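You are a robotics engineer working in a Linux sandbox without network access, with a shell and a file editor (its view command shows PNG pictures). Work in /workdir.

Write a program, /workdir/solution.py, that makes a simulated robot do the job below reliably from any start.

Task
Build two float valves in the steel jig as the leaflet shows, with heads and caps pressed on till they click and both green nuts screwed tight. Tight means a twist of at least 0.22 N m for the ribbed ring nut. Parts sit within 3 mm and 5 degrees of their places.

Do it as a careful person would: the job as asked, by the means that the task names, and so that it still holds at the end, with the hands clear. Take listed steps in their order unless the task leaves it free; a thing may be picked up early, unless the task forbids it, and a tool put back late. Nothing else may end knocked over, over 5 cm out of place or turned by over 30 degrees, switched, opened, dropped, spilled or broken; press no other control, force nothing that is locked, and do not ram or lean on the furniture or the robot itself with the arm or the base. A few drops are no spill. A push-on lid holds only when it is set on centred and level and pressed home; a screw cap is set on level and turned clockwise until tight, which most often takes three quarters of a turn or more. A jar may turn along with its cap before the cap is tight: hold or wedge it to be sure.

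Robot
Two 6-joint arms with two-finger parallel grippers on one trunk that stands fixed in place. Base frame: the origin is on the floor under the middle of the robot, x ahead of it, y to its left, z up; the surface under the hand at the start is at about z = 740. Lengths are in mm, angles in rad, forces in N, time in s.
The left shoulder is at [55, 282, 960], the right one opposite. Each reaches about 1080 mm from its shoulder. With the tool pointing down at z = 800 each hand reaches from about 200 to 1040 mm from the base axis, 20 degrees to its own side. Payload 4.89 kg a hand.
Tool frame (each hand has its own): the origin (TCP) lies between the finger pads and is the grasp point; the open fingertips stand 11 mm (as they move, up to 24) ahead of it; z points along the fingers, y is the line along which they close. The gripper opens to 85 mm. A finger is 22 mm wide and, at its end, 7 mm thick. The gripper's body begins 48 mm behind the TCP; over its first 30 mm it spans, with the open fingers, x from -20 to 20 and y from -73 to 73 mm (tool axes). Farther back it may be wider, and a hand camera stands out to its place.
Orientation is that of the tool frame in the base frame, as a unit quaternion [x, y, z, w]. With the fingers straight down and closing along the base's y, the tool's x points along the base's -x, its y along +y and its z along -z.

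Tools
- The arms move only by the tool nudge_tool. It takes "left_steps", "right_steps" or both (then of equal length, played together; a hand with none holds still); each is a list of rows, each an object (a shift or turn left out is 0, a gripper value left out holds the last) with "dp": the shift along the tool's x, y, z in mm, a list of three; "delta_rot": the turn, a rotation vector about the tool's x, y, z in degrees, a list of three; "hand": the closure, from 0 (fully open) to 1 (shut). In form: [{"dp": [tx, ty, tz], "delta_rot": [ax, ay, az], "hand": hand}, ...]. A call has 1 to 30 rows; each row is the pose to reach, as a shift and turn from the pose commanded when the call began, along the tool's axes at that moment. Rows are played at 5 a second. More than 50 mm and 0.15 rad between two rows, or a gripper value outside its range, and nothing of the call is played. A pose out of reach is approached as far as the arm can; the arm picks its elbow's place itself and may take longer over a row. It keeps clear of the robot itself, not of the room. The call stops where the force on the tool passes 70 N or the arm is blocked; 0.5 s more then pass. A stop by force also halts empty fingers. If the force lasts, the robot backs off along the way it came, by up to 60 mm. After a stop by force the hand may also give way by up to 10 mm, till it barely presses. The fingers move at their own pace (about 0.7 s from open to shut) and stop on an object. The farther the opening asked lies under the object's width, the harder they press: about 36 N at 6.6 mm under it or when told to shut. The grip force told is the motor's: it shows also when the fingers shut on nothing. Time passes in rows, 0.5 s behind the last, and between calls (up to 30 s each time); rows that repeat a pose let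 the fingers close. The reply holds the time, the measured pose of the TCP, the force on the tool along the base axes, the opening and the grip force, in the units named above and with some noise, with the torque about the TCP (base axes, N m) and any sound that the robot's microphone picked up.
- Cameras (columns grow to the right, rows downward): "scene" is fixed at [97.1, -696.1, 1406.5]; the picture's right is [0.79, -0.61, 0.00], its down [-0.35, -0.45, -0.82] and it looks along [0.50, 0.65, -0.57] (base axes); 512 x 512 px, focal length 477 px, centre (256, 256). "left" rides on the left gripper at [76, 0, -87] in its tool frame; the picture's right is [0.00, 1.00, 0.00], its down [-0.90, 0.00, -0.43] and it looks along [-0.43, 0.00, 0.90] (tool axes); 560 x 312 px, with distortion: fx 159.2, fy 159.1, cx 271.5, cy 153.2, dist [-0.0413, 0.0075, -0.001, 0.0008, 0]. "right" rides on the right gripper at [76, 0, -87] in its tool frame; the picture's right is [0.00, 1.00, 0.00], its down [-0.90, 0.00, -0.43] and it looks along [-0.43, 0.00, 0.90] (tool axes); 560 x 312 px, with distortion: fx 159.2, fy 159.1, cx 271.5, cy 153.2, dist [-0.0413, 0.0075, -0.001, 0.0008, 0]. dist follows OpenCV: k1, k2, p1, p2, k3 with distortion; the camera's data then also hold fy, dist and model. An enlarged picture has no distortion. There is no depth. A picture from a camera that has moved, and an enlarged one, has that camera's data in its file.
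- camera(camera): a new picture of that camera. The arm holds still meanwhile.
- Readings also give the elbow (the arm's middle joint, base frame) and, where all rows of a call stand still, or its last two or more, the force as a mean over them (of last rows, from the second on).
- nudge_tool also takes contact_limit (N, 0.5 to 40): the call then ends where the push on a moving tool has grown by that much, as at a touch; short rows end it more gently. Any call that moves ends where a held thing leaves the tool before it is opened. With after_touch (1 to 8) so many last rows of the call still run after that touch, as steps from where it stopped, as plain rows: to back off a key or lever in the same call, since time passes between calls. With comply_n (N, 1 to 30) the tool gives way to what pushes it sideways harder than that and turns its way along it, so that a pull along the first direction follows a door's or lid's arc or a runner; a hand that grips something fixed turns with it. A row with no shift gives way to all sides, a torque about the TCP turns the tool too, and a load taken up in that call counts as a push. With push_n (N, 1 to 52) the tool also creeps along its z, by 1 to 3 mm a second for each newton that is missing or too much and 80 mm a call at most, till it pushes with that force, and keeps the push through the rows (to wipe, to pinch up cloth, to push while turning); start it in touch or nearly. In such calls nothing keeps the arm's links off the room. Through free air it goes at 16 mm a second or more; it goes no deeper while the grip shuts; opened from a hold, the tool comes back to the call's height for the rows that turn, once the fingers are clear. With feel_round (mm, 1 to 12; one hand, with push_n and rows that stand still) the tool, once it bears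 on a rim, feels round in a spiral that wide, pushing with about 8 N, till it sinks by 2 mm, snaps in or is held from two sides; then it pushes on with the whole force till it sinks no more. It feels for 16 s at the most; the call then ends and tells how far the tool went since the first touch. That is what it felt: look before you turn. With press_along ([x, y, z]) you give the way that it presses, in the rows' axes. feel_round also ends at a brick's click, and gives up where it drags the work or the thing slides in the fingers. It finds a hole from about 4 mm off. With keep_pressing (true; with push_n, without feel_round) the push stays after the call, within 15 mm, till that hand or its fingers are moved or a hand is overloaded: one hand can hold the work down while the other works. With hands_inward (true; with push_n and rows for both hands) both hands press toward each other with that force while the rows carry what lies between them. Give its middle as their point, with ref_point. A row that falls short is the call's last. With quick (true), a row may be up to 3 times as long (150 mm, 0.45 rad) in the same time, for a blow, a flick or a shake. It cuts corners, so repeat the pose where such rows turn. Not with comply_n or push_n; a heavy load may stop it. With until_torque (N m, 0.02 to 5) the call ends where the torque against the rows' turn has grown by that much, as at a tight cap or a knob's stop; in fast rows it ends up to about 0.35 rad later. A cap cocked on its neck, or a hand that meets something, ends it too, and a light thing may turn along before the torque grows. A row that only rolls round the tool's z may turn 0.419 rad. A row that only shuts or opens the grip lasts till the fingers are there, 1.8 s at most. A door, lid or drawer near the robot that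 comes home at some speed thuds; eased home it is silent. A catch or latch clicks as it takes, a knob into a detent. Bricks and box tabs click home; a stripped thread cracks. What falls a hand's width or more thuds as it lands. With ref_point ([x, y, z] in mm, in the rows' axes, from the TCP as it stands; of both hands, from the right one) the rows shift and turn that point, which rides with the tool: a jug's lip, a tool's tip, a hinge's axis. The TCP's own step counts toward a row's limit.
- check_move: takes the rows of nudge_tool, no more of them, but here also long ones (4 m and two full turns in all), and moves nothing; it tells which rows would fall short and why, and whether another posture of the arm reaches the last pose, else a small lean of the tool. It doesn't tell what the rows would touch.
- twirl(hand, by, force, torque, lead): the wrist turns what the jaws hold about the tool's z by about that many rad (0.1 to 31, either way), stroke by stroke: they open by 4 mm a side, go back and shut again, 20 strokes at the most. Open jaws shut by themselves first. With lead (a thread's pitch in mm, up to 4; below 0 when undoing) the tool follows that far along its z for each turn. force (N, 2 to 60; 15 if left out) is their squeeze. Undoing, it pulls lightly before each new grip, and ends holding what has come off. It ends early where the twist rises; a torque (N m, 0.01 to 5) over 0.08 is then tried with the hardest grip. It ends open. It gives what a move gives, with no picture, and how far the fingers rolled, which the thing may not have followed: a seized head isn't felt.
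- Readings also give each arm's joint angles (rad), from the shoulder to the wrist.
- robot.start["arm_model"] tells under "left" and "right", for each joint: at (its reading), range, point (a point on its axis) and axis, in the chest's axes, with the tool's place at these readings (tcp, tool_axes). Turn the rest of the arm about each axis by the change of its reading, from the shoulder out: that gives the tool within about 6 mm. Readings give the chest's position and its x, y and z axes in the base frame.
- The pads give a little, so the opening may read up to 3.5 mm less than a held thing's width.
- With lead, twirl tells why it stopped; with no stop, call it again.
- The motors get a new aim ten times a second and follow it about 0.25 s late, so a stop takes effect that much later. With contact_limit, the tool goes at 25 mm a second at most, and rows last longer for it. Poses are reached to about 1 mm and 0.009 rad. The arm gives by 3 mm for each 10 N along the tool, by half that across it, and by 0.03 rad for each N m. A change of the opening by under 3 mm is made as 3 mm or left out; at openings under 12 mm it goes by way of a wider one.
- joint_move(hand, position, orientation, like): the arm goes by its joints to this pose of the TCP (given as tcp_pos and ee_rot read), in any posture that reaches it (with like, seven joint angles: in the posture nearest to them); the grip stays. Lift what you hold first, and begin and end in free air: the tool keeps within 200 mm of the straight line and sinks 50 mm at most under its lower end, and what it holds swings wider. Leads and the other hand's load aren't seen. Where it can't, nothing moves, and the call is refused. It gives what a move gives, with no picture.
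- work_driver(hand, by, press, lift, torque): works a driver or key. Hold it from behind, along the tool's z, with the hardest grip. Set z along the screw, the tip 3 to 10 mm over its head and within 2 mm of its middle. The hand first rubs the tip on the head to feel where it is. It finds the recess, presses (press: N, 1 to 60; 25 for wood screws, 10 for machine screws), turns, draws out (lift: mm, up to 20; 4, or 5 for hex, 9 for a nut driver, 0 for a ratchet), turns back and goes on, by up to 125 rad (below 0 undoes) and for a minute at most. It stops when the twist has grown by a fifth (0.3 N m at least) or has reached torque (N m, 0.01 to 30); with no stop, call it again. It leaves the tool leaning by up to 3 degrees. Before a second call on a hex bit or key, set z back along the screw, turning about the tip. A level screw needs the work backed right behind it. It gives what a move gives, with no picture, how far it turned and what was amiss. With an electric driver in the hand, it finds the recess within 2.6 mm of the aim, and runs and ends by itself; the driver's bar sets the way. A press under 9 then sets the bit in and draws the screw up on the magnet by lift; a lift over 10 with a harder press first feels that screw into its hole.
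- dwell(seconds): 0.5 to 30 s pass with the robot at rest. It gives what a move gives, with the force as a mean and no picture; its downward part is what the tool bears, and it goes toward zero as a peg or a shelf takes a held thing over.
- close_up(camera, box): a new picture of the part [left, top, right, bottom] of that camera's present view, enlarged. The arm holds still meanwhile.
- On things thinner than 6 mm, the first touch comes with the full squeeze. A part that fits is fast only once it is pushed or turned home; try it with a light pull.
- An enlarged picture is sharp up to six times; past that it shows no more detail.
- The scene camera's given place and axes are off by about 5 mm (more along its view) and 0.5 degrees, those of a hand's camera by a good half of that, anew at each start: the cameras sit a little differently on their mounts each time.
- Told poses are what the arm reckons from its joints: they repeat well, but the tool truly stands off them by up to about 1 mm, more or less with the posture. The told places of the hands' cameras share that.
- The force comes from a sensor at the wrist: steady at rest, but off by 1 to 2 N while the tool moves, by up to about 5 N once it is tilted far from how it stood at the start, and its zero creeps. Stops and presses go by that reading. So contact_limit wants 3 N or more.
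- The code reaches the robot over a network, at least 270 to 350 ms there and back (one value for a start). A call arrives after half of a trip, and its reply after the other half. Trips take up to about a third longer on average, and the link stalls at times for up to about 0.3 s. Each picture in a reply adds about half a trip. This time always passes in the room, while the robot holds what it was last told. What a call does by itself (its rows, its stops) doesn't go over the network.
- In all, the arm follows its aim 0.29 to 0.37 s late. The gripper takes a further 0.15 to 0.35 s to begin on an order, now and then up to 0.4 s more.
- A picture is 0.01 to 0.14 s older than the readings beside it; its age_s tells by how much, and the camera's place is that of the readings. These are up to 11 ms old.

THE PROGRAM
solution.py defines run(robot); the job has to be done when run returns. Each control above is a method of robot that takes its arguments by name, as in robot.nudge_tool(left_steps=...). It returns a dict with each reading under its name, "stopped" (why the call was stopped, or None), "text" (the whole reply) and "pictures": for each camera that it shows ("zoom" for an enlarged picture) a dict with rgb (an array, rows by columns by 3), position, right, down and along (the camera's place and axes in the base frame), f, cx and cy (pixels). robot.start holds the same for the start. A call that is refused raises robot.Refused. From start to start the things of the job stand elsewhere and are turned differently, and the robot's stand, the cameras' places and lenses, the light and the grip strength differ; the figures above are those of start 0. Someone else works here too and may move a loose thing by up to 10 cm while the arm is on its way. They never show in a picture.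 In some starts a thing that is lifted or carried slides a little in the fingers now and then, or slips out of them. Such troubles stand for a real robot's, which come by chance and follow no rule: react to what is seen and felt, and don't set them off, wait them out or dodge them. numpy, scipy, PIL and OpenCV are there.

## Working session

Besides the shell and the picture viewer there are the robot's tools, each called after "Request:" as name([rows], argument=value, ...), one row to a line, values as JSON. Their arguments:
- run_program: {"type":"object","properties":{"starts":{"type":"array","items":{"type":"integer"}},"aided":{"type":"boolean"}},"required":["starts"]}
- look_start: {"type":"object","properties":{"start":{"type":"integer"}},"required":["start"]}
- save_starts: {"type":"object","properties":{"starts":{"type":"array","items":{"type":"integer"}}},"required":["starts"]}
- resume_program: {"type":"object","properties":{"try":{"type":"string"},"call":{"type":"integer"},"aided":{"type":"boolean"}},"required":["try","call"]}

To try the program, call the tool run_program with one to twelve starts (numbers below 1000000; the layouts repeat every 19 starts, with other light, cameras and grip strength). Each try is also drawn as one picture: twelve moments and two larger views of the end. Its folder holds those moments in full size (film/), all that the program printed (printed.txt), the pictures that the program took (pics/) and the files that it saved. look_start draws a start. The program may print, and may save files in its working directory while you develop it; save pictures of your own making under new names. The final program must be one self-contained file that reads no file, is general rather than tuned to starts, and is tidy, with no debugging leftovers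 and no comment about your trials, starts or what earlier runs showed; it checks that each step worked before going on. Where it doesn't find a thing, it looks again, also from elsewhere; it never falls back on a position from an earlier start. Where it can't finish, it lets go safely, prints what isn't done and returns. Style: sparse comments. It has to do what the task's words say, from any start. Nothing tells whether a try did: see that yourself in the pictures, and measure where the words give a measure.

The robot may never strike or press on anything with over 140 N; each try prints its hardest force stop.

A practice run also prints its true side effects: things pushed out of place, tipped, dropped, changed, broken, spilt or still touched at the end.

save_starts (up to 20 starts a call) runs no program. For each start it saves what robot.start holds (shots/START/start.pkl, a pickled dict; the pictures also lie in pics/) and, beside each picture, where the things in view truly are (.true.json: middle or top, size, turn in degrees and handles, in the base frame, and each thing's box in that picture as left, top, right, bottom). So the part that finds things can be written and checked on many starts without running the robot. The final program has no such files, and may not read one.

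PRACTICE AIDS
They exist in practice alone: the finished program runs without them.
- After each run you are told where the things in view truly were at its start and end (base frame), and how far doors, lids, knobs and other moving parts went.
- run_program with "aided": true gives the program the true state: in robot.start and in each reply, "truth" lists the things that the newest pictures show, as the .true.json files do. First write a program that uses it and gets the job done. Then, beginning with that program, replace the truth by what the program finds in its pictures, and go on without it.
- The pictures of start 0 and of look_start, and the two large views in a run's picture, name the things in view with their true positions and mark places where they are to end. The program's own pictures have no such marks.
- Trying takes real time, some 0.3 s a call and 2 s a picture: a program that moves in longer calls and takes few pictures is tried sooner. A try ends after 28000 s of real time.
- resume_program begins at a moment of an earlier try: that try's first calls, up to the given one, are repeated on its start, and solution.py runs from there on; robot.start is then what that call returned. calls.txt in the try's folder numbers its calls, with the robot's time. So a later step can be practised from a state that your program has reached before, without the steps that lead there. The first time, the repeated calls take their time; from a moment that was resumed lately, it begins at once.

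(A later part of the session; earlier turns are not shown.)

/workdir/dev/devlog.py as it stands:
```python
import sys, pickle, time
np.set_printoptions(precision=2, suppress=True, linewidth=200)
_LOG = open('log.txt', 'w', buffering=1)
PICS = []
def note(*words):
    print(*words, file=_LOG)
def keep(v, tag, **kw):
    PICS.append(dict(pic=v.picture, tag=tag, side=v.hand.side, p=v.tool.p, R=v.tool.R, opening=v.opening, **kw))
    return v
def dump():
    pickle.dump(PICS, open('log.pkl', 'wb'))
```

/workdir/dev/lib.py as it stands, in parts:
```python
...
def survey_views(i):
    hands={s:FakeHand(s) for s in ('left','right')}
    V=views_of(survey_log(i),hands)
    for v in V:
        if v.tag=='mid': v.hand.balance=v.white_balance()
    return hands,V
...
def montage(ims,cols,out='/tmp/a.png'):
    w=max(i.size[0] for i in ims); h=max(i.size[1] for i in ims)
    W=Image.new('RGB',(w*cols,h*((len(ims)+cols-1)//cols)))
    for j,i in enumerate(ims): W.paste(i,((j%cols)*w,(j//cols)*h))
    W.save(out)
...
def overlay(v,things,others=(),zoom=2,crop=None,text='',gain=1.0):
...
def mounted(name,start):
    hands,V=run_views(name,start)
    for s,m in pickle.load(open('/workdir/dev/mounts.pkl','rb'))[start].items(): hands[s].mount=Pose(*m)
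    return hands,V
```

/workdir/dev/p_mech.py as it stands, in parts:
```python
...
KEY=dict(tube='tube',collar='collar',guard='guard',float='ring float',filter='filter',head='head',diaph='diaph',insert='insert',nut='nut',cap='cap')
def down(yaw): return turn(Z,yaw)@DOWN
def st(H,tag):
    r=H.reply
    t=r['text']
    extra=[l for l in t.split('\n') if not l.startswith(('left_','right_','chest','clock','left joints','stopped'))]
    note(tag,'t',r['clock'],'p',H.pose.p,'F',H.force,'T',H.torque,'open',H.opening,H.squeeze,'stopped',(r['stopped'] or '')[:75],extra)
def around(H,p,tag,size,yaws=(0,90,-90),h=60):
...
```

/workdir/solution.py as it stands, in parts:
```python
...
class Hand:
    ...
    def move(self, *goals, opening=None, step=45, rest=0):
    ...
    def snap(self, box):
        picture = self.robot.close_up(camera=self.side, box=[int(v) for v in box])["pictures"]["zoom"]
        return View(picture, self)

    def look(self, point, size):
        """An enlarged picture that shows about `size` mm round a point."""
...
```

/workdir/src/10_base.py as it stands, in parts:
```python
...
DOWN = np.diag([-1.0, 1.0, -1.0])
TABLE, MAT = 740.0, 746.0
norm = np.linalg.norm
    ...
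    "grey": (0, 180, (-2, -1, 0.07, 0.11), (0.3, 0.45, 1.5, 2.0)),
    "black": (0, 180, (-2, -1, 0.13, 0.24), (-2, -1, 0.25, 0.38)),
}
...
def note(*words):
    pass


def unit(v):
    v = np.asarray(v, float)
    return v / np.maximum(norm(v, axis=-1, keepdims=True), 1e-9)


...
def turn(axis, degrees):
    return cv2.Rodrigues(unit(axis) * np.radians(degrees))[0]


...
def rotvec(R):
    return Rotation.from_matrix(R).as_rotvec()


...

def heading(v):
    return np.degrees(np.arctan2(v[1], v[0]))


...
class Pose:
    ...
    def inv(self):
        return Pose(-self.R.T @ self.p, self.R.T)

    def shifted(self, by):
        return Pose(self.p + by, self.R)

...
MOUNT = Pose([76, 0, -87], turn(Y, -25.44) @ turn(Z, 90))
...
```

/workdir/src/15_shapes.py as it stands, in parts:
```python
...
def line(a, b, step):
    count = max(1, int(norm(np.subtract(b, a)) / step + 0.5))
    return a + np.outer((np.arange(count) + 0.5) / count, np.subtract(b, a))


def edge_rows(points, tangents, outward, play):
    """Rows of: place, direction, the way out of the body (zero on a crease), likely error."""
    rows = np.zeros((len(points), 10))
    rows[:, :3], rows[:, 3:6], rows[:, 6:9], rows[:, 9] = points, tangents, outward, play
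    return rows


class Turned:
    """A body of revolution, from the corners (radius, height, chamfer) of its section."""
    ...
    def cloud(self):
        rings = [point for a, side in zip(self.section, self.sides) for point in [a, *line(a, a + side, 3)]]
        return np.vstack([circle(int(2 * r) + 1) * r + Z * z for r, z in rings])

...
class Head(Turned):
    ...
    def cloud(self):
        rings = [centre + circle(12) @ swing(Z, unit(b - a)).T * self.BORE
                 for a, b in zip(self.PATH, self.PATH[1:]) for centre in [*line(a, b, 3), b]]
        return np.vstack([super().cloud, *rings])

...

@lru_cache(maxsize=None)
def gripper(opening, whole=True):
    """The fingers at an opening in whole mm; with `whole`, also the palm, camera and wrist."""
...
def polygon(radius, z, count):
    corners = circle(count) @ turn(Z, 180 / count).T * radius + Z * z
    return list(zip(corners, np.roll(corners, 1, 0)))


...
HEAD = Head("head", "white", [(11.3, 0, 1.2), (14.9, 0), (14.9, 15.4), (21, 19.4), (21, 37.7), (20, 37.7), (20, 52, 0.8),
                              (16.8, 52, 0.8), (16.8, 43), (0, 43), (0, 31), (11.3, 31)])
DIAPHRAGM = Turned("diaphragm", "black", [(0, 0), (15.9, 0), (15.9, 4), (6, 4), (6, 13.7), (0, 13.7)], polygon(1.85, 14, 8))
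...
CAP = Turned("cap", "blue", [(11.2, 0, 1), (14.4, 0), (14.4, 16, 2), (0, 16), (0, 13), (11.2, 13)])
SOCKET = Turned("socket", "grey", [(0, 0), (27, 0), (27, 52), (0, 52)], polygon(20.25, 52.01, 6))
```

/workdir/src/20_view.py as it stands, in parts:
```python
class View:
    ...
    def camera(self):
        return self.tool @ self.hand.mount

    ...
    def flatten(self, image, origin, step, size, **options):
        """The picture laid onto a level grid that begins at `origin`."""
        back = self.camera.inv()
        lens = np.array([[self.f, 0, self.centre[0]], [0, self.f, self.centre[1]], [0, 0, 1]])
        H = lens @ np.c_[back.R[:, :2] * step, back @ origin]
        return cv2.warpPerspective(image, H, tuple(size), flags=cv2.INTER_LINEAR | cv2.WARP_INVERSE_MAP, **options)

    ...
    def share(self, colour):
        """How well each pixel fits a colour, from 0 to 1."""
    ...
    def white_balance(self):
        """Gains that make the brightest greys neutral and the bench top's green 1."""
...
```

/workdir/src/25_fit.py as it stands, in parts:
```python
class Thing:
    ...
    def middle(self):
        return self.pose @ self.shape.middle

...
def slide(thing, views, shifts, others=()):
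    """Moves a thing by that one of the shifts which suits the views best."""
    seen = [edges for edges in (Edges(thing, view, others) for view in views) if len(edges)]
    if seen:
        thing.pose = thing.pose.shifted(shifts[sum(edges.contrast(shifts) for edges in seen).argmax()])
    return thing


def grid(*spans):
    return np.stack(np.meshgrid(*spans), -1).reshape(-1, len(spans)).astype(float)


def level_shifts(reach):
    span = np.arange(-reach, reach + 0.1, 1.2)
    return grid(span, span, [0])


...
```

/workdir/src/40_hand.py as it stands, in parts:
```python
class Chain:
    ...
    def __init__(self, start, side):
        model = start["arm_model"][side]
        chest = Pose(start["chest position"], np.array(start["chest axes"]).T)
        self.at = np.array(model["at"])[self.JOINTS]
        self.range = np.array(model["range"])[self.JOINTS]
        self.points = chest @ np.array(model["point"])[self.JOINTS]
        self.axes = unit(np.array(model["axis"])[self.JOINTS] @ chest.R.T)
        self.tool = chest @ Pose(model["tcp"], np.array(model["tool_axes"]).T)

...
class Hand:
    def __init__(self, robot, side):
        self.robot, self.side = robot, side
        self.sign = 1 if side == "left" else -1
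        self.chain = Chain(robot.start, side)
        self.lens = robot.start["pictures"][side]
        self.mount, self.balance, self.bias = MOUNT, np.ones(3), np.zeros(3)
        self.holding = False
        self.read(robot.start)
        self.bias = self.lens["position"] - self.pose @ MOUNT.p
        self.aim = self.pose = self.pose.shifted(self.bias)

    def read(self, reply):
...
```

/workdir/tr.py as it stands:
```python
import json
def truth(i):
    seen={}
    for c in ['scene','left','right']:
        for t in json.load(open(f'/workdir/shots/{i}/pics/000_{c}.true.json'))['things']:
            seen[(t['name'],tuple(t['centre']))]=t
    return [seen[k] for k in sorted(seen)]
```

View /tmp/a.png

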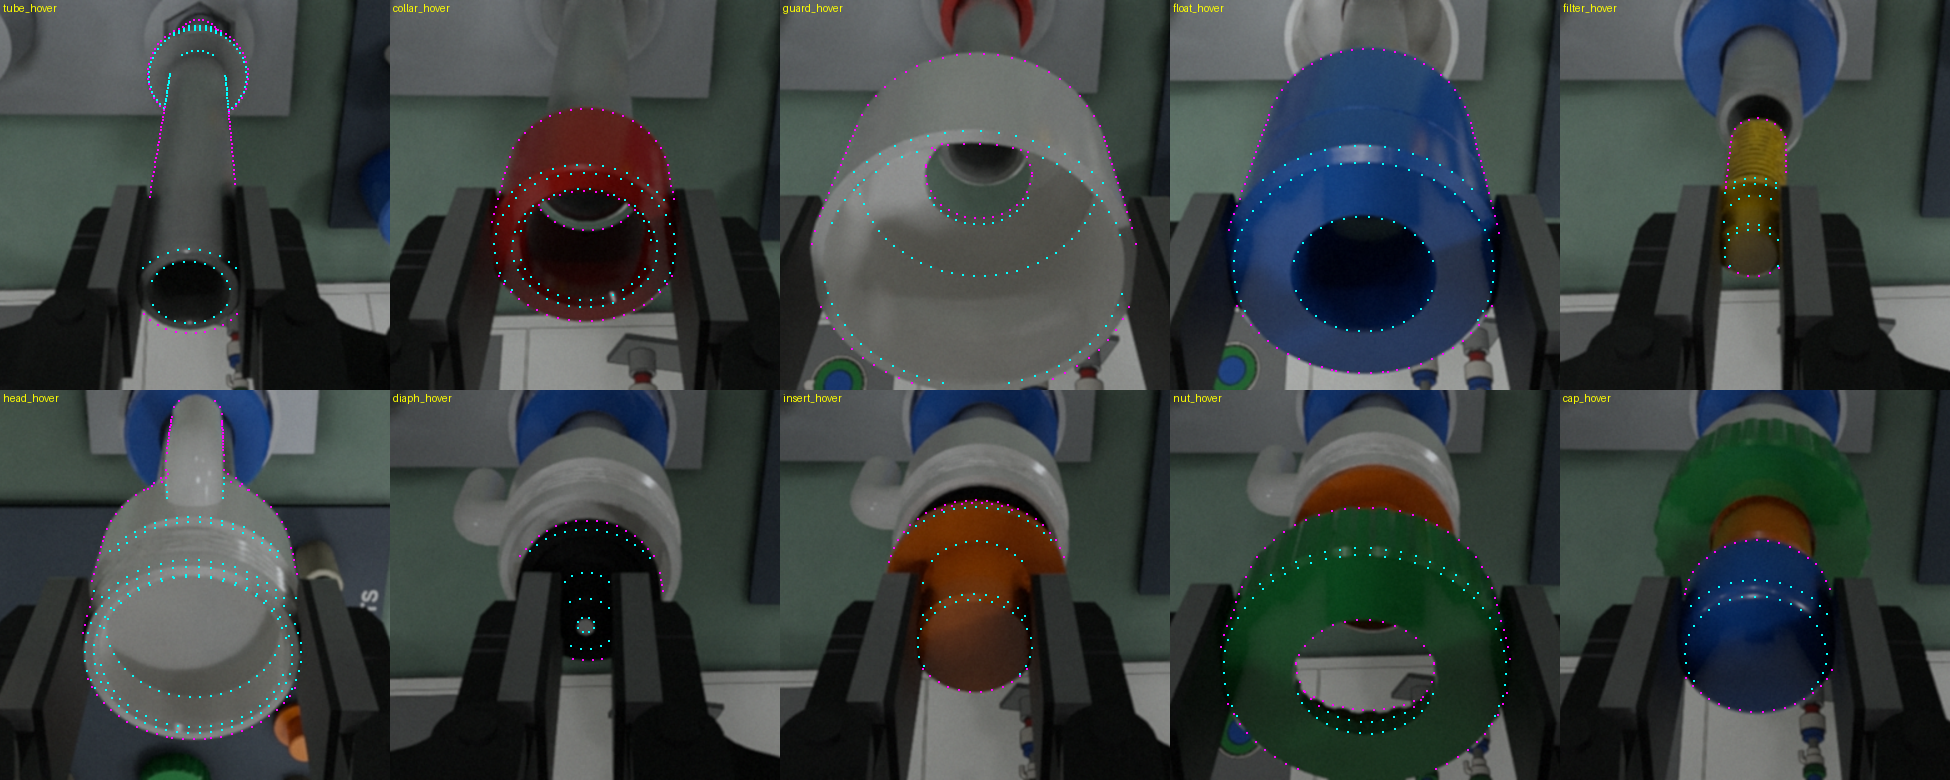

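```bash
cd /workdir && python - <<'E'
p='/workdir/src/15_shapes.py'
s=open(p).read()
s=s.replace("(16.8, 52, 0.8), (16.8, 43), (0, 43), (0, 31), (11.3, 31)])","(16.7, 52, 0.8), (16.7, 43), (0, 43), (0, 31), (11.3, 31)], vague=(38, 44))")
open(p,'w').write(s)
E
cat > /tmp/s.py <<'E'
exec(open('/workdir/dev/lib.py').read())
L=pickle.load(open('/workdir/runs/010_start14/log.pkl','rb'))
print([ (i,l['tag']) for i,l in enumerate(L)])
ims=[Image.fromarray(np.asarray(l['pic']['rgb'])) for l in L if 'leaf' in l['tag']]
for i in (3,6,17):
    ims.append(Image.open(f'/workdir/shots/{i}/pics/000_scene.png').crop((100,80,512,392)))
    ims.append(Image.open(f'/workdir/shots/{i}/pics/000_left.png'))
montage(ims,3)
E
python /tmp/s.py
```

```text
[(0, 'jigL'), (1, 'jigR'), (2, 'jig'), (3, 'jigL'), (4, 'jigR'), (5, 'jig'), (6, 'jigL'), (7, 'jigR'), (8, 'jig'), (9, 'jigL'), (10, 'jigR'), (11, 'jig'), (12, 'jigL'), (13, 'jigR'), (14, 'jig'), (15, 'jigL'), (16, 'jigR'), (17, 'jig'), (18, 'jigL'), (19, 'jigR'), (20, 'jig'), (21, 'jigL'), (22, 'jigR'), (23, 'jig'), (24, 'leaf'), (25, 'leaf'), (26, 'leaf'), (27, 'jigL'), (28, 'jigR'), (29, 'jig'), (30, 'jigL'), (31, 'jigR'), (32, 'jig'), (33, 'jigL'), (34, 'jigR'), (35, 'jig'), (36, 'jigL'), (37, 'jigR'), (38, 'jig'), (39, 'jigL'), (40, 'jigR'), (41, 'jig'), (42, 'jigL'), (43, 'jigR'), (44, 'jig'), (45, 'jigL'), (46, 'jigR'), (47, 'jig'), (48, 'jigL'), (49, 'jigR'), (50, 'jig'), (51, 'leaf'), (52, 'leaf'), (53, 'leaf'), (54, 'gripper'), (55, 'gripper'), (56, 'gripper'), (57, 'cap_top'), (58, 'cap_held'), (59, 'cap_side'), (60, 'cap_under'), (61, 'nut_top'), (62, 'nut_held'), (63, 'nut_side'), (64, 'nut_under'), (65, 'holderT'), (66, 'holderT'), (67, 'holderT'), (68, 'holderF'), (69, 'holderF'), (70, 'holderF'), (71, 'ped'), (72, 'ped'), (73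, 'ped')]
```

View /tmp/a.png

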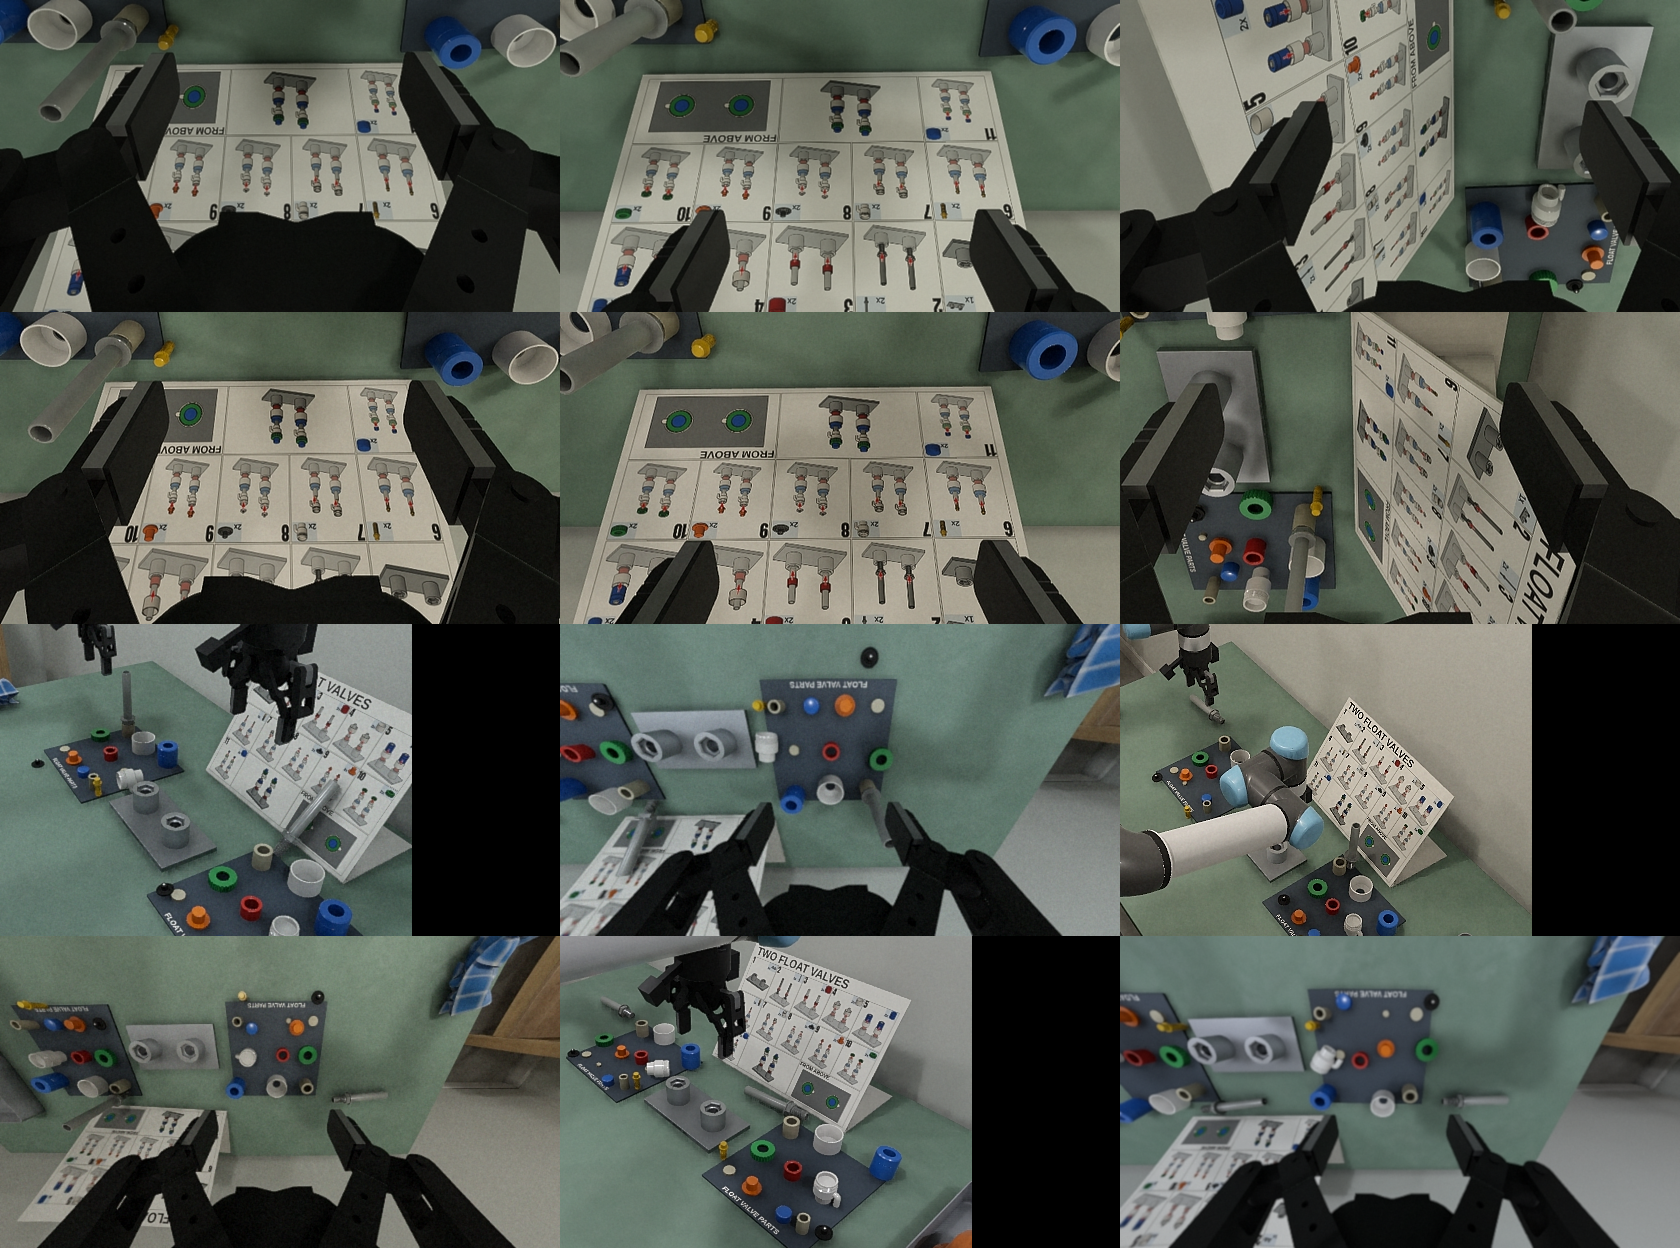

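```bash
cd /workdir && cat > /tmp/s.py <<'E'
exec(open('/workdir/dev/lib.py').read())
class Sheet(Blocks):
    name,colour='leaflet','white'
    def __init__(self,w,h):
        super().__init__([[(0,-w/2,-2),(h,w/2,0)]])
        self.corners=np.array([[0,-w/2,0],[0,w/2,0],[h,w/2,0],[h,-w/2,0]],float)
    def edges(self,eye):
        return np.vstack([edge_rows(line(a,b,5),unit(b-a),np.cross(Z,unit(b-a)),0.3) for a,b in zip(self.corners,np.roll(self.corners,-1,0))])
hands,V=mounted('010_start14',14)
W=[v for v in V if v.tag=='leaf']
for v in W: print(v.tool.p,v.hand.side)
best=None
for lean in (50,55,60,65):
    t=Thing(Sheet(420,297),Pose([795,-65,741],turn(Y,-lean)))
    fit(t,W,reach=12,freedom=(20,20,5,5,10,5)); print(lean,t.pose.p,t.tilt,heading(t.pose.R[:,1]),t.support)
    if best is None or t.support>best.support: best=t
ims=[overlay(v,[best],zoom=1) for v in W]
pic=pickle.load(open('/workdir/shots/14/start.pkl','rb'))['pictures']['scene']
im=Image.fromarray(pic['rgb']); d=ImageDraw.Draw(im)
P=best.pose@np.vstack([line(a,b,10) for a,b in zip(best.shape.corners,np.roll(best.shape.corners,-1,0))])-pic['position']
for p in P: 
    u=pic['f']*(p@pic['right'])/(p@pic['along'])+pic['cx']; w=pic['f']*(p@pic['down'])/(p@pic['along'])+pic['cy']; d.rectangle([u,w,u+1,w+1],fill=(255,0,255))
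ims.append(im.crop((0,60,512,372)))
montage(ims,3)
E
python /tmp/s.py
```

```text
[ 598.82  -34.19 1030.31] right
[ 718.92  -34.9  1080.41] right
[ 798.44 -249.9  1080.97] right
[ 599.12  -34.35 1030.44] left
[ 718.31  -33.93 1080.5 ] left
[ 799.35  250.63 1080.48] left
50 [793.42 -67.81 745.61] 51.13167240801291 90.85631473412974 0.5837531140617739
55 [793.38 -67.37 745.61] 60.08551343560187 90.84588122338742 0.7835862086625887
60 [793.38 -67.37 745.64] 60.08290384802705 90.84544451165314 0.7848844629088481
65 [793.38 -67.37 745.66] 60.08397425198646 90.84462783812232 0.7854612062629365
```

View /tmp/a.png

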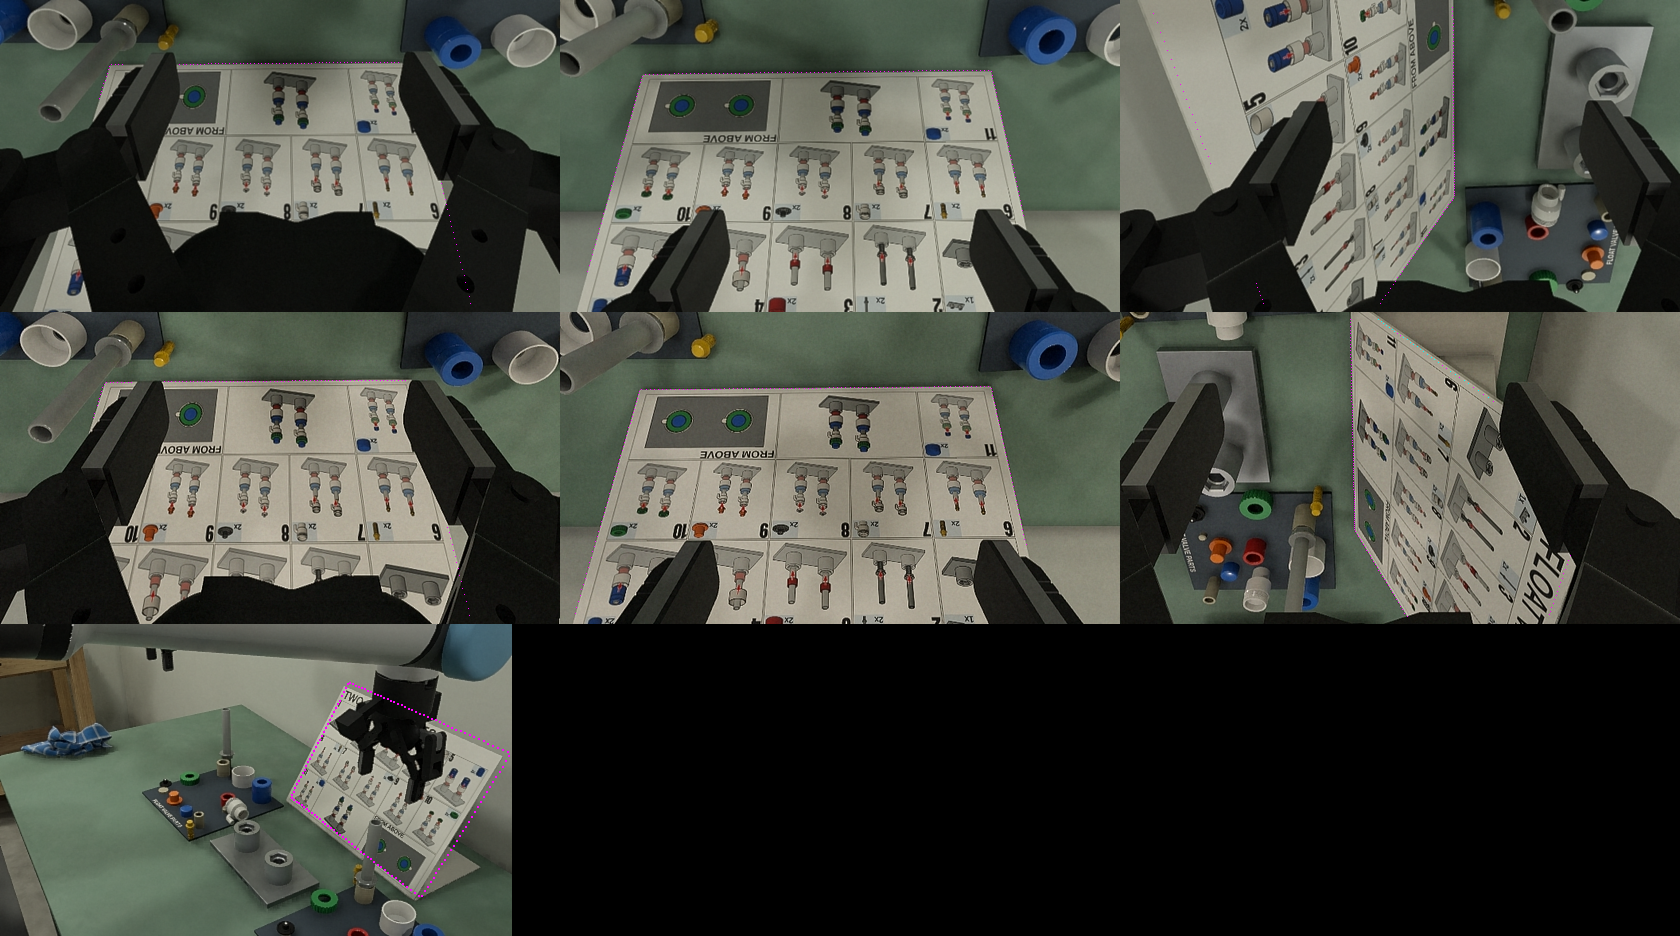

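```bash
cd /workdir
python - <<'E'
p='/workdir/src/15_shapes.py'
s=open(p).read()
s=s.replace('''@lru_cache(maxsize=None)
def gripper''','''class Sheet(Blocks):
    """A board that stretches along x from the middle of its lower edge."""

    def __init__(self, colour, length, width, thickness):
        super().__init__([[(0, -width / 2, -thickness), (length, width / 2, 0)]])
        self.colour = colour
        self.corners = np.array([[0, -0.5, 0], [0, 0.5, 0], [1, 0.5, 0], [1, -0.5, 0]]) * [length, width, 0]

    def edges(self, eye):
        return np.vstack([edge_rows(line(a, b, 5), unit(b - a), np.cross(Z, unit(b - a)), 0.3)
                          for a, b in zip(self.corners, np.roll(self.corners, -1, 0))])


@lru_cache(maxsize=None)
def gripper''')
s+='''PLATE = Sheet("grey", 120, 230, 10)
LEAFLET = Sheet("white", 297, 420, 4)
'''
open(p,'w').write(s)
E
cat > /tmp/s.py <<'E'
exec(open('/workdir/dev/lib.py').read())
def find_plate(view):
    step,origin=3,view.camera.p*[1,1,0]+[-150,-390,750]
    steel=view.flatten(view.share('pale'),origin,step,(200,260))
    best=(0,None)
    cells=grid(*[np.arange(-48,49)*step]*2).reshape(97,97,2)
    for yaw in range(-90,90,3):
        beyond=(np.abs(cells@turn(Z,yaw)[:2,:2])-[60,115]).max(-1)
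        inside,outside=beyond<0,(beyond>0)&(beyond<15)
        score=cv2.filter2D(steel,-1,inside/inside.sum()-outside/outside.sum(),borderType=cv2.BORDER_CONSTANT)
        _,top,_,(i,j)=cv2.minMaxLoc(score)
        if top>best[0]: best=(top,Pose(origin+[i*step,j*step,0],turn(Z,yaw)))
    return best
COLOURS['pale']=(0,180,(-2,-1,0.07,0.11),(0.3,0.45,8,9))
ims=[]
for i in range(19):
    hands,V=survey_views(i)
    out=[]
    for v in V:
        if v.tag!='mid': continue
        t0=time.time(); s,p=find_plate(v)
        t=Thing(PLATE,p@Pose([-60,0,0])); fit(t,[v],reach=6,freedom=(10,10,.01,.01,.01,5))
        out.append(f"{s:.2f} {p.p[:2]} {heading(p.R[:,0]):.0f} -> {t.middle[:2]} {heading(t.pose.R[:,0]):.1f} {t.support:.2f}")
        if i in(3,8,12): ims.append(overlay(v,[t],zoom=1)); ims.append(Image.fromarray((v.share('pale')*255).astype(np.uint8)))
    print(i,' | '.join(out),'%.2f'%(time.time()-t0))
montage(ims,4)
E
python /tmp/s.py
```

```text
0 0.96 [612.9 -44. ] 0 -> [613.38 -45.33] 0.0 0.88 | 0.96 [607.  -39.5] 0 -> [607.2  -39.89] -0.0 0.69 0.19
1 0.95 [661.1 -89.6] 0 -> [662.31 -89.02] -0.1 0.83 | 0.99 [655.3 -90.5] 0 -> [656.55 -91.11] 0.2 0.81 0.19
2 0.99 [612.6 -39.1] 0 -> [611.7 -39.7] -0.3 0.94 | 0.98 [606.9 -39.7] 0 -> [607.92 -38.72] 0.1 0.88 0.18
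3 0.91 [610.1 -37.6] 0 -> [610.2  -38.75] 0.2 0.52 | 0.93 [610.4 -42.1] 0 -> [608.96 -41.7 ] 0.2 0.72 0.20
4 0.96 [662.2 -38.5] 0 -> [661.6  -39.04] -0.2 0.73 | 0.96 [662.9 -40.2] 0 -> [664.58 -41.25] -0.2 0.89 0.21
5 0.87 [651.8  13.2] 0 -> [651.47  13.29] 0.0 0.53 | 0.91 [660.3   9.2] 0 -> [661.39   8.75] -0.3 0.91 0.21
6 0.97 [610.2 -88.1] 0 -> [610.51 -89.27] 0.1 0.93 | 0.97 [607.4 -92.2] 0 -> [606.65 -91.12] 0.1 0.92 0.21
7 0.97 [609.3 -93.2] 0 -> [608.97 -93.63] 0.2 0.78 | 0.89 [606.4 -91.1] 0 -> [604.26 -93.12] -0.0 0.55 0.20
8 0.91 [659.8 -90.6] 0 -> [658.69 -90.25] 0.2 0.53 | 0.91 [663.2 -88.4] 0 -> [661.77 -89.34] 0.2 0.72 0.21
9 0.98 [614.4 -89.7] 0 -> [614.95 -88.56] 0.0 0.95 | 0.87 [608.9 -94. ] 0 -> [608.83 -95.79] -0.1 0.50 0.20
10 0.94 [609.8 -40.2] 0 -> [608.68 -41.72] 0.3 0.70 | 0.98 [610.9 -41.4] 0 -> [609.54 -42.23] 0.2 0.94 0.20
11 0.95 [658.6  11.1] 0 -> [658.68  11.47] -0.0 0.65 | 0.94 [658.9   9.3] 0 -> [657.97   8.25] -0.2 0.62 0.22
12 0.95 [609.9 -37.8] 0 -> [610.39 -39.13] -0.1 0.64 | 0.94 [613.4 -41.9] 0 -> [612.66 -43.4 ] 0.7 0.65 0.22
13 0.92 [709.5 -40.5] 0 -> [707.81 -40.2 ] -0.4 0.65 | 0.94 [712.9 -39.2] 0 -> [712.13 -40.06] 0.2 0.46 0.20
14 1.00 [609.7 -35.4] 0 -> [608.92 -35.77] 0.2 0.96 | 0.92 [609.4 -36.5] 0 -> [609.54 -36.06] 0.3 0.55 0.21
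15 0.99 [612.6 -92.3] 0 -> [612.98 -92.19] 0.2 0.94 | 0.97 [613.1 -87.4] 0 -> [613.57 -89.04] -0.1 0.94 0.21
16 0.97 [663.7 -90. ] 0 -> [663.44 -88.76] -0.1 0.78 | 0.86 [660.  -88.3] 0 -> [659.6  -86.32] 0.1 0.49 0.20
17 0.97 [663.2  12.1] 0 -> [662.9   10.57] 0.1 0.92 | 0.96 [660.1  14. ] 0 -> [659.37  12.63] 0.3 0.76 0.20
18 0.93 [661.9 -86.4] 0 -> [660.11 -85.63] 0.1 0.50 | 0.96 [659.3 -90.4] 0 -> [658.57 -90.5 ] -0.0 0.72 0.23
```

View /tmp/a.png

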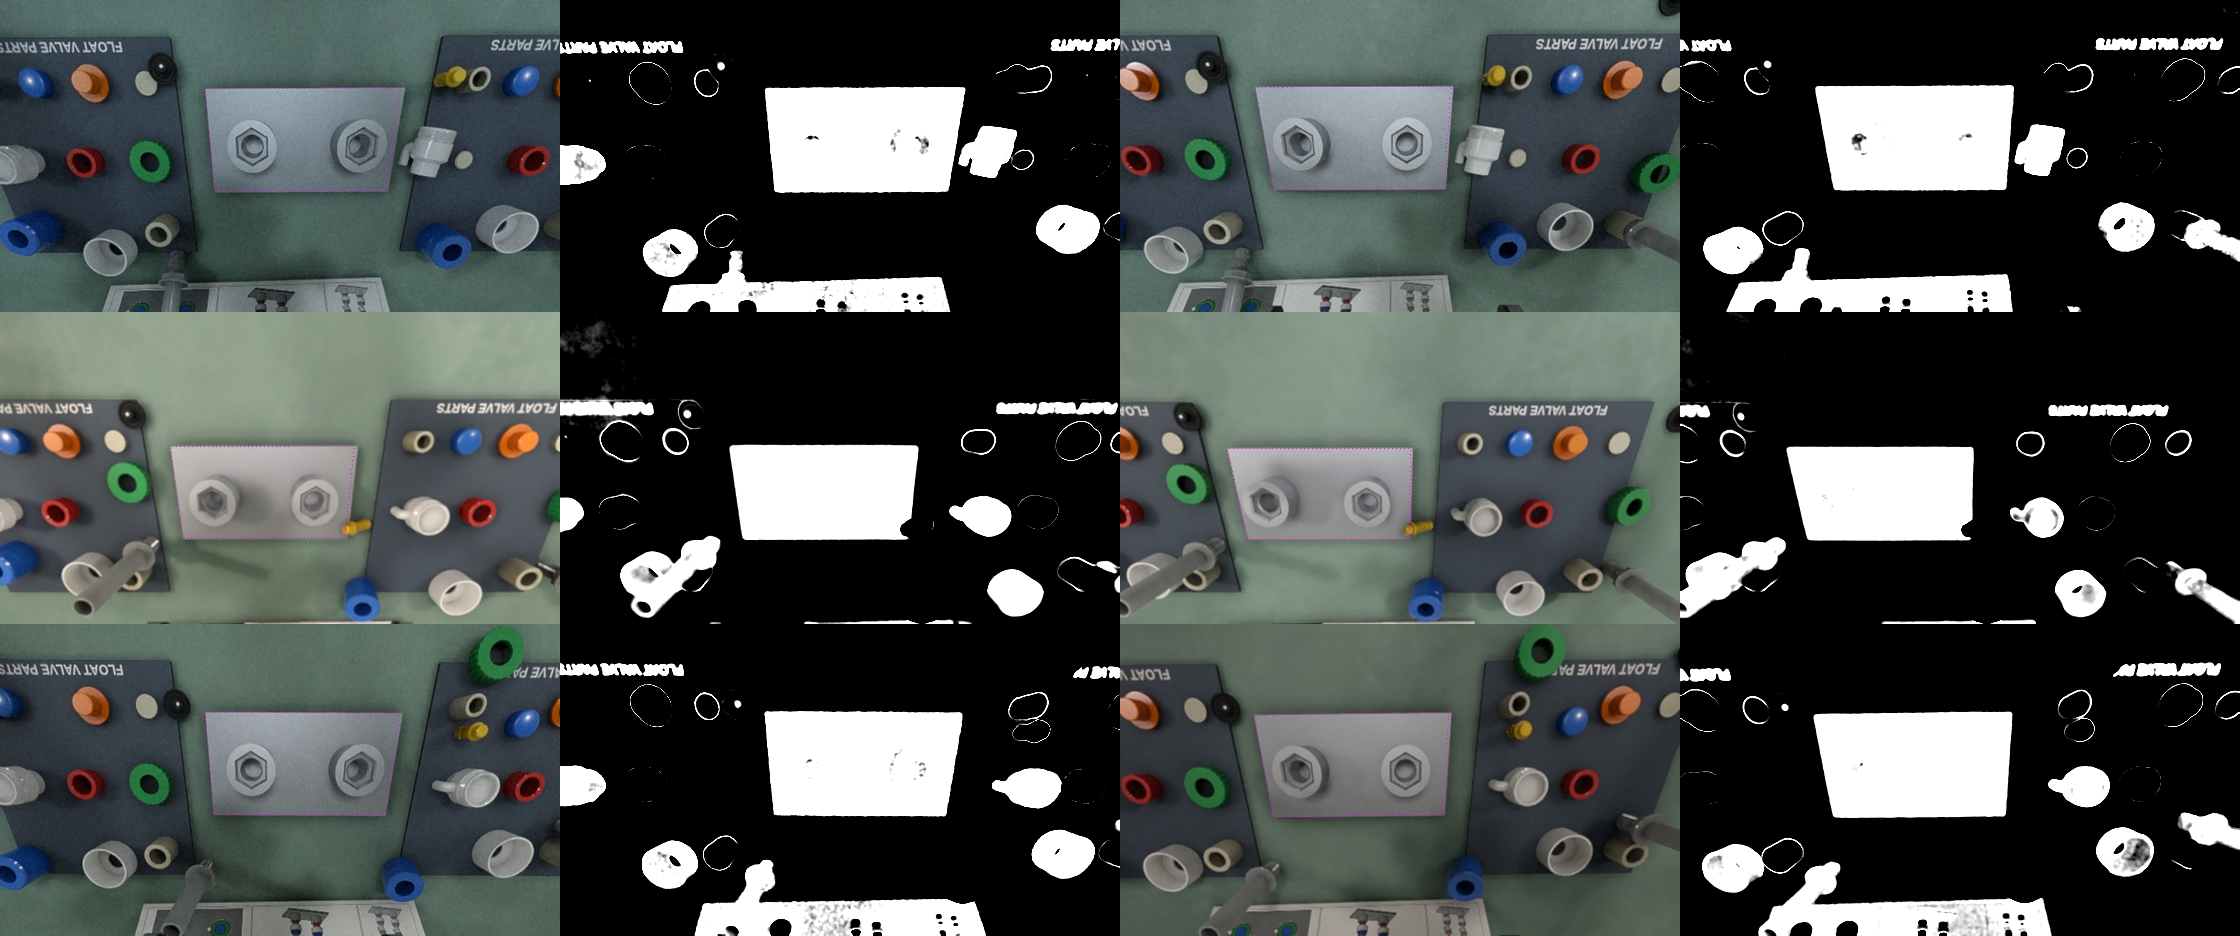

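```bash
cd /workdir && python - <<'E'
p='/workdir/src/15_shapes.py'
s=open(p).read()
s=s.replace('''@lru_cache(maxsize=None)
def gripper''','''class Group:
    """Shapes that are fixed to each other, each at its pose."""

    def __init__(self, colour, *members):
        self.colour, self.members = colour, members
        self.cloud = np.vstack([pose @ shape.cloud for shape, pose in members])
        self.middle = (self.cloud.min(0) + self.cloud.max(0)) / 2
        self.size = norm(self.cloud - self.middle, axis=1).max()

    def distance(self, points):
        return np.min([shape.distance(pose.inv() @ points) for shape, pose in self.members], axis=0)

    def edges(self, eye):
        rows = []
        for shape, pose in self.members:
            own = shape.edges(pose.inv() @ eye)
            rows.append(edge_rows(pose @ own[:, :3], own[:, 3:6] @ pose.R.T, own[:, 6:9] @ pose.R.T, own[:, 9]))
        return np.vstack(rows)


@lru_cache(maxsize=None)
def gripper''')
s=s.replace('''SOCKET = Turned("socket", "grey", [(0, 0), (27, 0), (27, 52), (0, 52)], polygon(20.25, 52.01, 6))
PLATE = Sheet("grey", 120, 230, 10)
''','''SOCKET = Turned("socket", "pale", [(0, 0), (27, 0), (27, 52), (0, 52)], polygon(20.25, 52.01, 6), vague=(-1, 1))
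SOCKETS = Group("pale", (SOCKET, Pose([0, 60, -52])), (SOCKET, Pose([0, -60, -52])))
PLATE = Sheet("pale", 120, 230, 10)
''').replace('Sheet("white", 297','Sheet("pale", 297')
open(p,'w').write(s)
p='/workdir/src/10_base.py'
s=open(p).read()
s=s.replace('''    "black":''','''    "pale": (0, 180, (-2, -1, 0.07, 0.11), (0.3, 0.45, 8, 9)),
    "black":''')
s=s.replace('TABLE, MAT = 740.0, 746.0','TABLE, MAT, PLATE_TOP, JIG_TOP = 740.0, 746.0, 750.0, 800.0')
s=s.replace('''def heading(v):''','''def down(yaw):
    """The tool pointing down; at yaw 0 its camera is on the robot's side."""
    return turn(Z, yaw) @ DOWN


def heading(v):''')
open(p,'w').write(s)
E
cat > src/30_find.py <<'E'


def find_jig(view):
    """The pose of the point between the sockets' tops, if the view shows the steel plate."""
    step, origin = 3, view.camera.p * [1, 1, 0] + [-150, -390, PLATE_TOP]
    steel = view.flatten(view.share("pale"), origin, step, (200, 260))
    cells = grid(*[np.arange(-48, 49) * step] * 2).reshape(97, 97, 2)
    best, pose = 0.7, None
    for yaw in range(-87, 90, 3):
        beyond = (np.abs(cells @ turn(Z, yaw)[:2, :2]) - PLATE.halves[0, :2]).max(-1)
        inside, outside = beyond < 0, (beyond > 0) & (beyond < 15)
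        kernel = inside / inside.sum() - outside / outside.sum()
        _, score, _, (i, j) = cv2.minMaxLoc(cv2.filter2D(steel, -1, kernel, borderType=cv2.BORDER_CONSTANT))
        if score > best:
            best, pose = score, Pose(origin + [i * step, j * step, 0], turn(Z, yaw))
    if pose is None:
        return None
    plate = fit(Thing(PLATE, pose @ Pose(-PLATE.middle * X)), [view], reach=6, freedom=(10, 10, 0.01, 0.01, 0.01, 5))
    return Pose([*plate.middle[:2], JIG_TOP], plate.pose.R)


def calibrate(hand, views, jig):
    """Finds how the camera sits on the hand, and where the sockets are, from views at several turns."""
    places = np.array([slide(Thing(SOCKETS, jig), [view], level_shifts(14)).pose.p[:2] for view in views])
    slopes = np.array([np.c_[np.eye(2), -view.tool.R[:2, :2]] for view in views])
    weights = np.ones(len(views))
    for _ in range(8):
        x = np.linalg.lstsq(np.vstack(slopes * weights[:, None, None]), (places * weights[:, None]).ravel())[0]
        weights = 1 / np.hypot(2, norm(slopes @ x - places, axis=1))
    hand.mount = hand.mount.shifted([*x[2:], 0])
    sockets = Thing(SOCKETS, Pose([*x[:2], JIG_TOP], jig.R))
    for reach in (4, 1.5):
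        fit(sockets, views, reach=reach, freedom=(10, 10, 10, 0.01, 0.01, 2), remount=hand)
    return sockets
E
cat > dev/p_survey.py <<'E'
def run(robot):
    try: run2(robot)
    finally: dump()
def run2(robot):
    L=Hand(robot,'left'); R=Hand(robot,'right')
    for A,B in ((R,L),(L,R)):
        B.move(Pose([560,B.sign*400,1100],DOWN))
        A.move(Pose([660,-35+A.sign*40,1060],DOWN),rest=2); v=keep(A.snap([130,20,420,180]),'mid')
        A.balance=v.white_balance()
        jig=find_jig(v); note(jig.p)
        W=[]
        for yaw,h,lean in ((0,260,0),(0,170,22),(0,170,-25),(90,150,0),(0,150,0),(-90,150,0)):
            T=turn(Y,lean)@down(yaw)
            A.move(Pose(jig.p-h*T[:,2],T),rest=2)
            W+=[keep(A.look(jig@[0,s*60,0],80),'cal') for s in (1,-1)]
        t=calibrate(A,W,jig); d=MOUNT.inv()@A.mount
        note(A.side,t.pose.p,heading(t.pose.R[:,0]),t.support,A.mount.p-MOUNT.p,np.degrees(rotvec(d.R)))
        if NEAR:
            for yaw in (-90,0,90):
                A.move(Pose(jig@[0,A.sign*60,150],down(yaw)),Pose(jig@[0,A.sign*60,50],down(yaw)),rest=2); keep(A.look(jig@[0,A.sign*60,0],80),'near')
                A.move(Pose(jig@[0,A.sign*60,150],down(yaw)))
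        for i,dx in enumerate((-60,80,215)):
            for dy in (110,270,430)[::1-2*(i%2)]:
                A.move(Pose([jig.p[0]+dx,jig.p[1]+A.sign*dy,1010+20*(i==2)],DOWN),rest=2); keep(A.snap([135,22,409,175]),'survey')
        A.move(Pose([600,A.sign*300,1050],DOWN))
E
(cat src/*.py dev/devlog.py; echo "NEAR=True"; cat dev/p_survey.py) > solution.py
```

```text
(no output)
```

Request:
run_program(starts=[19,33])

```text
start 19: the program ran to its end; ended at 139 s after 98 calls; force stops 0; side effects: none; picture: runs/021_start19/film.png
truly, at the start (base frame, mm): riser tube middle [718.0, 323.0, 833.0], turned -90.0 degrees; height collar middle [610.0, 253.0, 758.0], turned -67.0 degrees; float guard middle [718.0, 238.0, 764.0], turned -90.0 degrees; ring float middle [718.0, 150.0, 771.0], turned -90.0 degrees; inlet filter middle [507.0, 111.0, 768.0], turned 148.0 degrees; rubber diaphragm middle [562.0, 351.0, 753.0], turned -36.0 degrees; pilot insert middle [545.0, 266.0, 759.0], turned -90.0 degrees; riser tube middle [747.0, -244.0, 831.0], turned -41.0 degrees; height collar middle [648.0, -301.0, 758.0], turned -90.0 degrees; float guard middle [718.0, -312.0, 764.0], turned -90.0 degrees; ring float middle [750.0, -385.0, 771.0], turned 115.0 degrees; inlet filter middle [503.0, -280.0, 768.0], turned 92.0 degrees; rubber diaphragm middle [497.0, -219.0, 753.0], turned -171.0 degrees; pilot insert middle [545.0, -284.0, 759.0], turned -90.0 degrees; spout head middle [630.0, 156.0, 772.0], turned -90.0 degrees; ribbed ring nut middle [630.0, 320.0, 754.0], turned -90.0 degrees
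truly, at the end (base frame, mm): riser tube middle [718.0, 323.0, 833.0], turned -90.0 degrees; height collar middle [610.0, 253.0, 758.0], turned -67.0 degrees; float guard middle [718.0, 238.0, 764.0], turned -90.0 degrees; ring float middle [718.0, 150.0, 771.0], turned -90.0 degrees; inlet filter middle [507.0, 111.0, 768.0], turned 148.0 degrees; rubber diaphragm middle [562.0, 351.0, 753.0], turned -36.0 degrees; pilot insert middle [545.0, 266.0, 759.0], turned -90.0 degrees; riser tube middle [747.0, -244.0, 831.0], turned -41.0 degrees; height collar middle [648.0, -301.0, 758.0], turned -90.0 degrees; float guard middle [718.0, -312.0, 764.0], turned -90.0 degrees; ring float middle [750.0, -385.0, 771.0], turned 115.0 degrees; inlet filter middle [503.0, -280.0, 768.0], turned 92.0 degrees; rubber diaphragm middle [497.0, -219.0, 753.0], turned -171.0 degrees; pilot insert middle [545.0, -284.0, 759.0], turned -90.0 degrees; spout head middle [630.0, 156.0, 772.0], turned -90.0 degrees; ribbed ring nut middle [630.0, 320.0, 754.0], turned -90.0 degrees

start 33: the program ran to its end; ended at 138 s after 98 calls; force stops 0; side effects: none; picture: runs/021_start33/film.png
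truly, at the start (base frame, mm): riser tube middle [747.0, 357.0, 831.0], turned -88.0 degrees; height collar middle [659.0, 193.0, 758.0], turned -99.0 degrees; float guard middle [745.0, 266.0, 764.0], turned 95.0 degrees; ring float middle [742.0, 173.0, 771.0], turned 54.0 degrees; inlet filter middle [524.0, 115.0, 768.0], turned -97.0 degrees; rubber diaphragm middle [569.0, 362.0, 753.0], turned -114.0 degrees; pilot insert middle [553.0, 268.0, 759.0], turned -87.0 degrees; riser tube middle [718.0, -227.0, 833.0], turned -90.0 degrees; height collar middle [630.0, -310.0, 758.0], turned -90.0 degrees; float guard middle [718.0, -312.0, 764.0], turned -90.0 degrees; ring float middle [711.0, -384.0, 771.0], turned -2.0 degrees; inlet filter middle [740.0, -183.0, 762.0], turned -179.0 degrees; rubber diaphragm middle [545.0, -222.0, 759.0], turned -90.0 degrees; pilot insert middle [572.0, -306.0, 759.0], turned 34.0 degrees; spout head middle [646.0, 133.0, 763.0], turned 178.0 degrees; ribbed ring nut middle [630.0, 346.0, 754.0], turned 97.0 degrees
truly, at the end (base frame, mm): riser tube middle [747.0, 357.0, 831.0], turned -88.0 degrees; height collar middle [659.0, 193.0, 758.0], turned -99.0 degrees; float guard middle [745.0, 266.0, 764.0], turned 95.0 degrees; ring float middle [742.0, 173.0, 771.0], turned 54.0 degrees; inlet filter middle [524.0, 115.0, 768.0], turned -97.0 degrees; rubber diaphragm middle [569.0, 362.0, 753.0], turned -114.0 degrees; pilot insert middle [553.0, 268.0, 759.0], turned -87.0 degrees; riser tube middle [718.0, -227.0, 833.0], turned -90.0 degrees; height collar middle [630.0, -310.0, 758.0], turned -90.0 degrees; float guard middle [718.0, -312.0, 764.0], turned -90.0 degrees; ring float middle [711.0, -384.0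, 771.0], turned -2.0 degrees; inlet filter middle [740.0, -183.0, 762.0], turned -179.0 degrees; rubber diaphragm middle [545.0, -222.0, 759.0], turned -90.0 degrees; pilot insert middle [572.0, -306.0, 759.0], turned 34.0 degrees; spout head middle [646.0, 133.0, 763.0], turned 178.0 degrees; ribbed ring nut middle [630.0, 346.0, 754.0], turned 97.0 degrees
```

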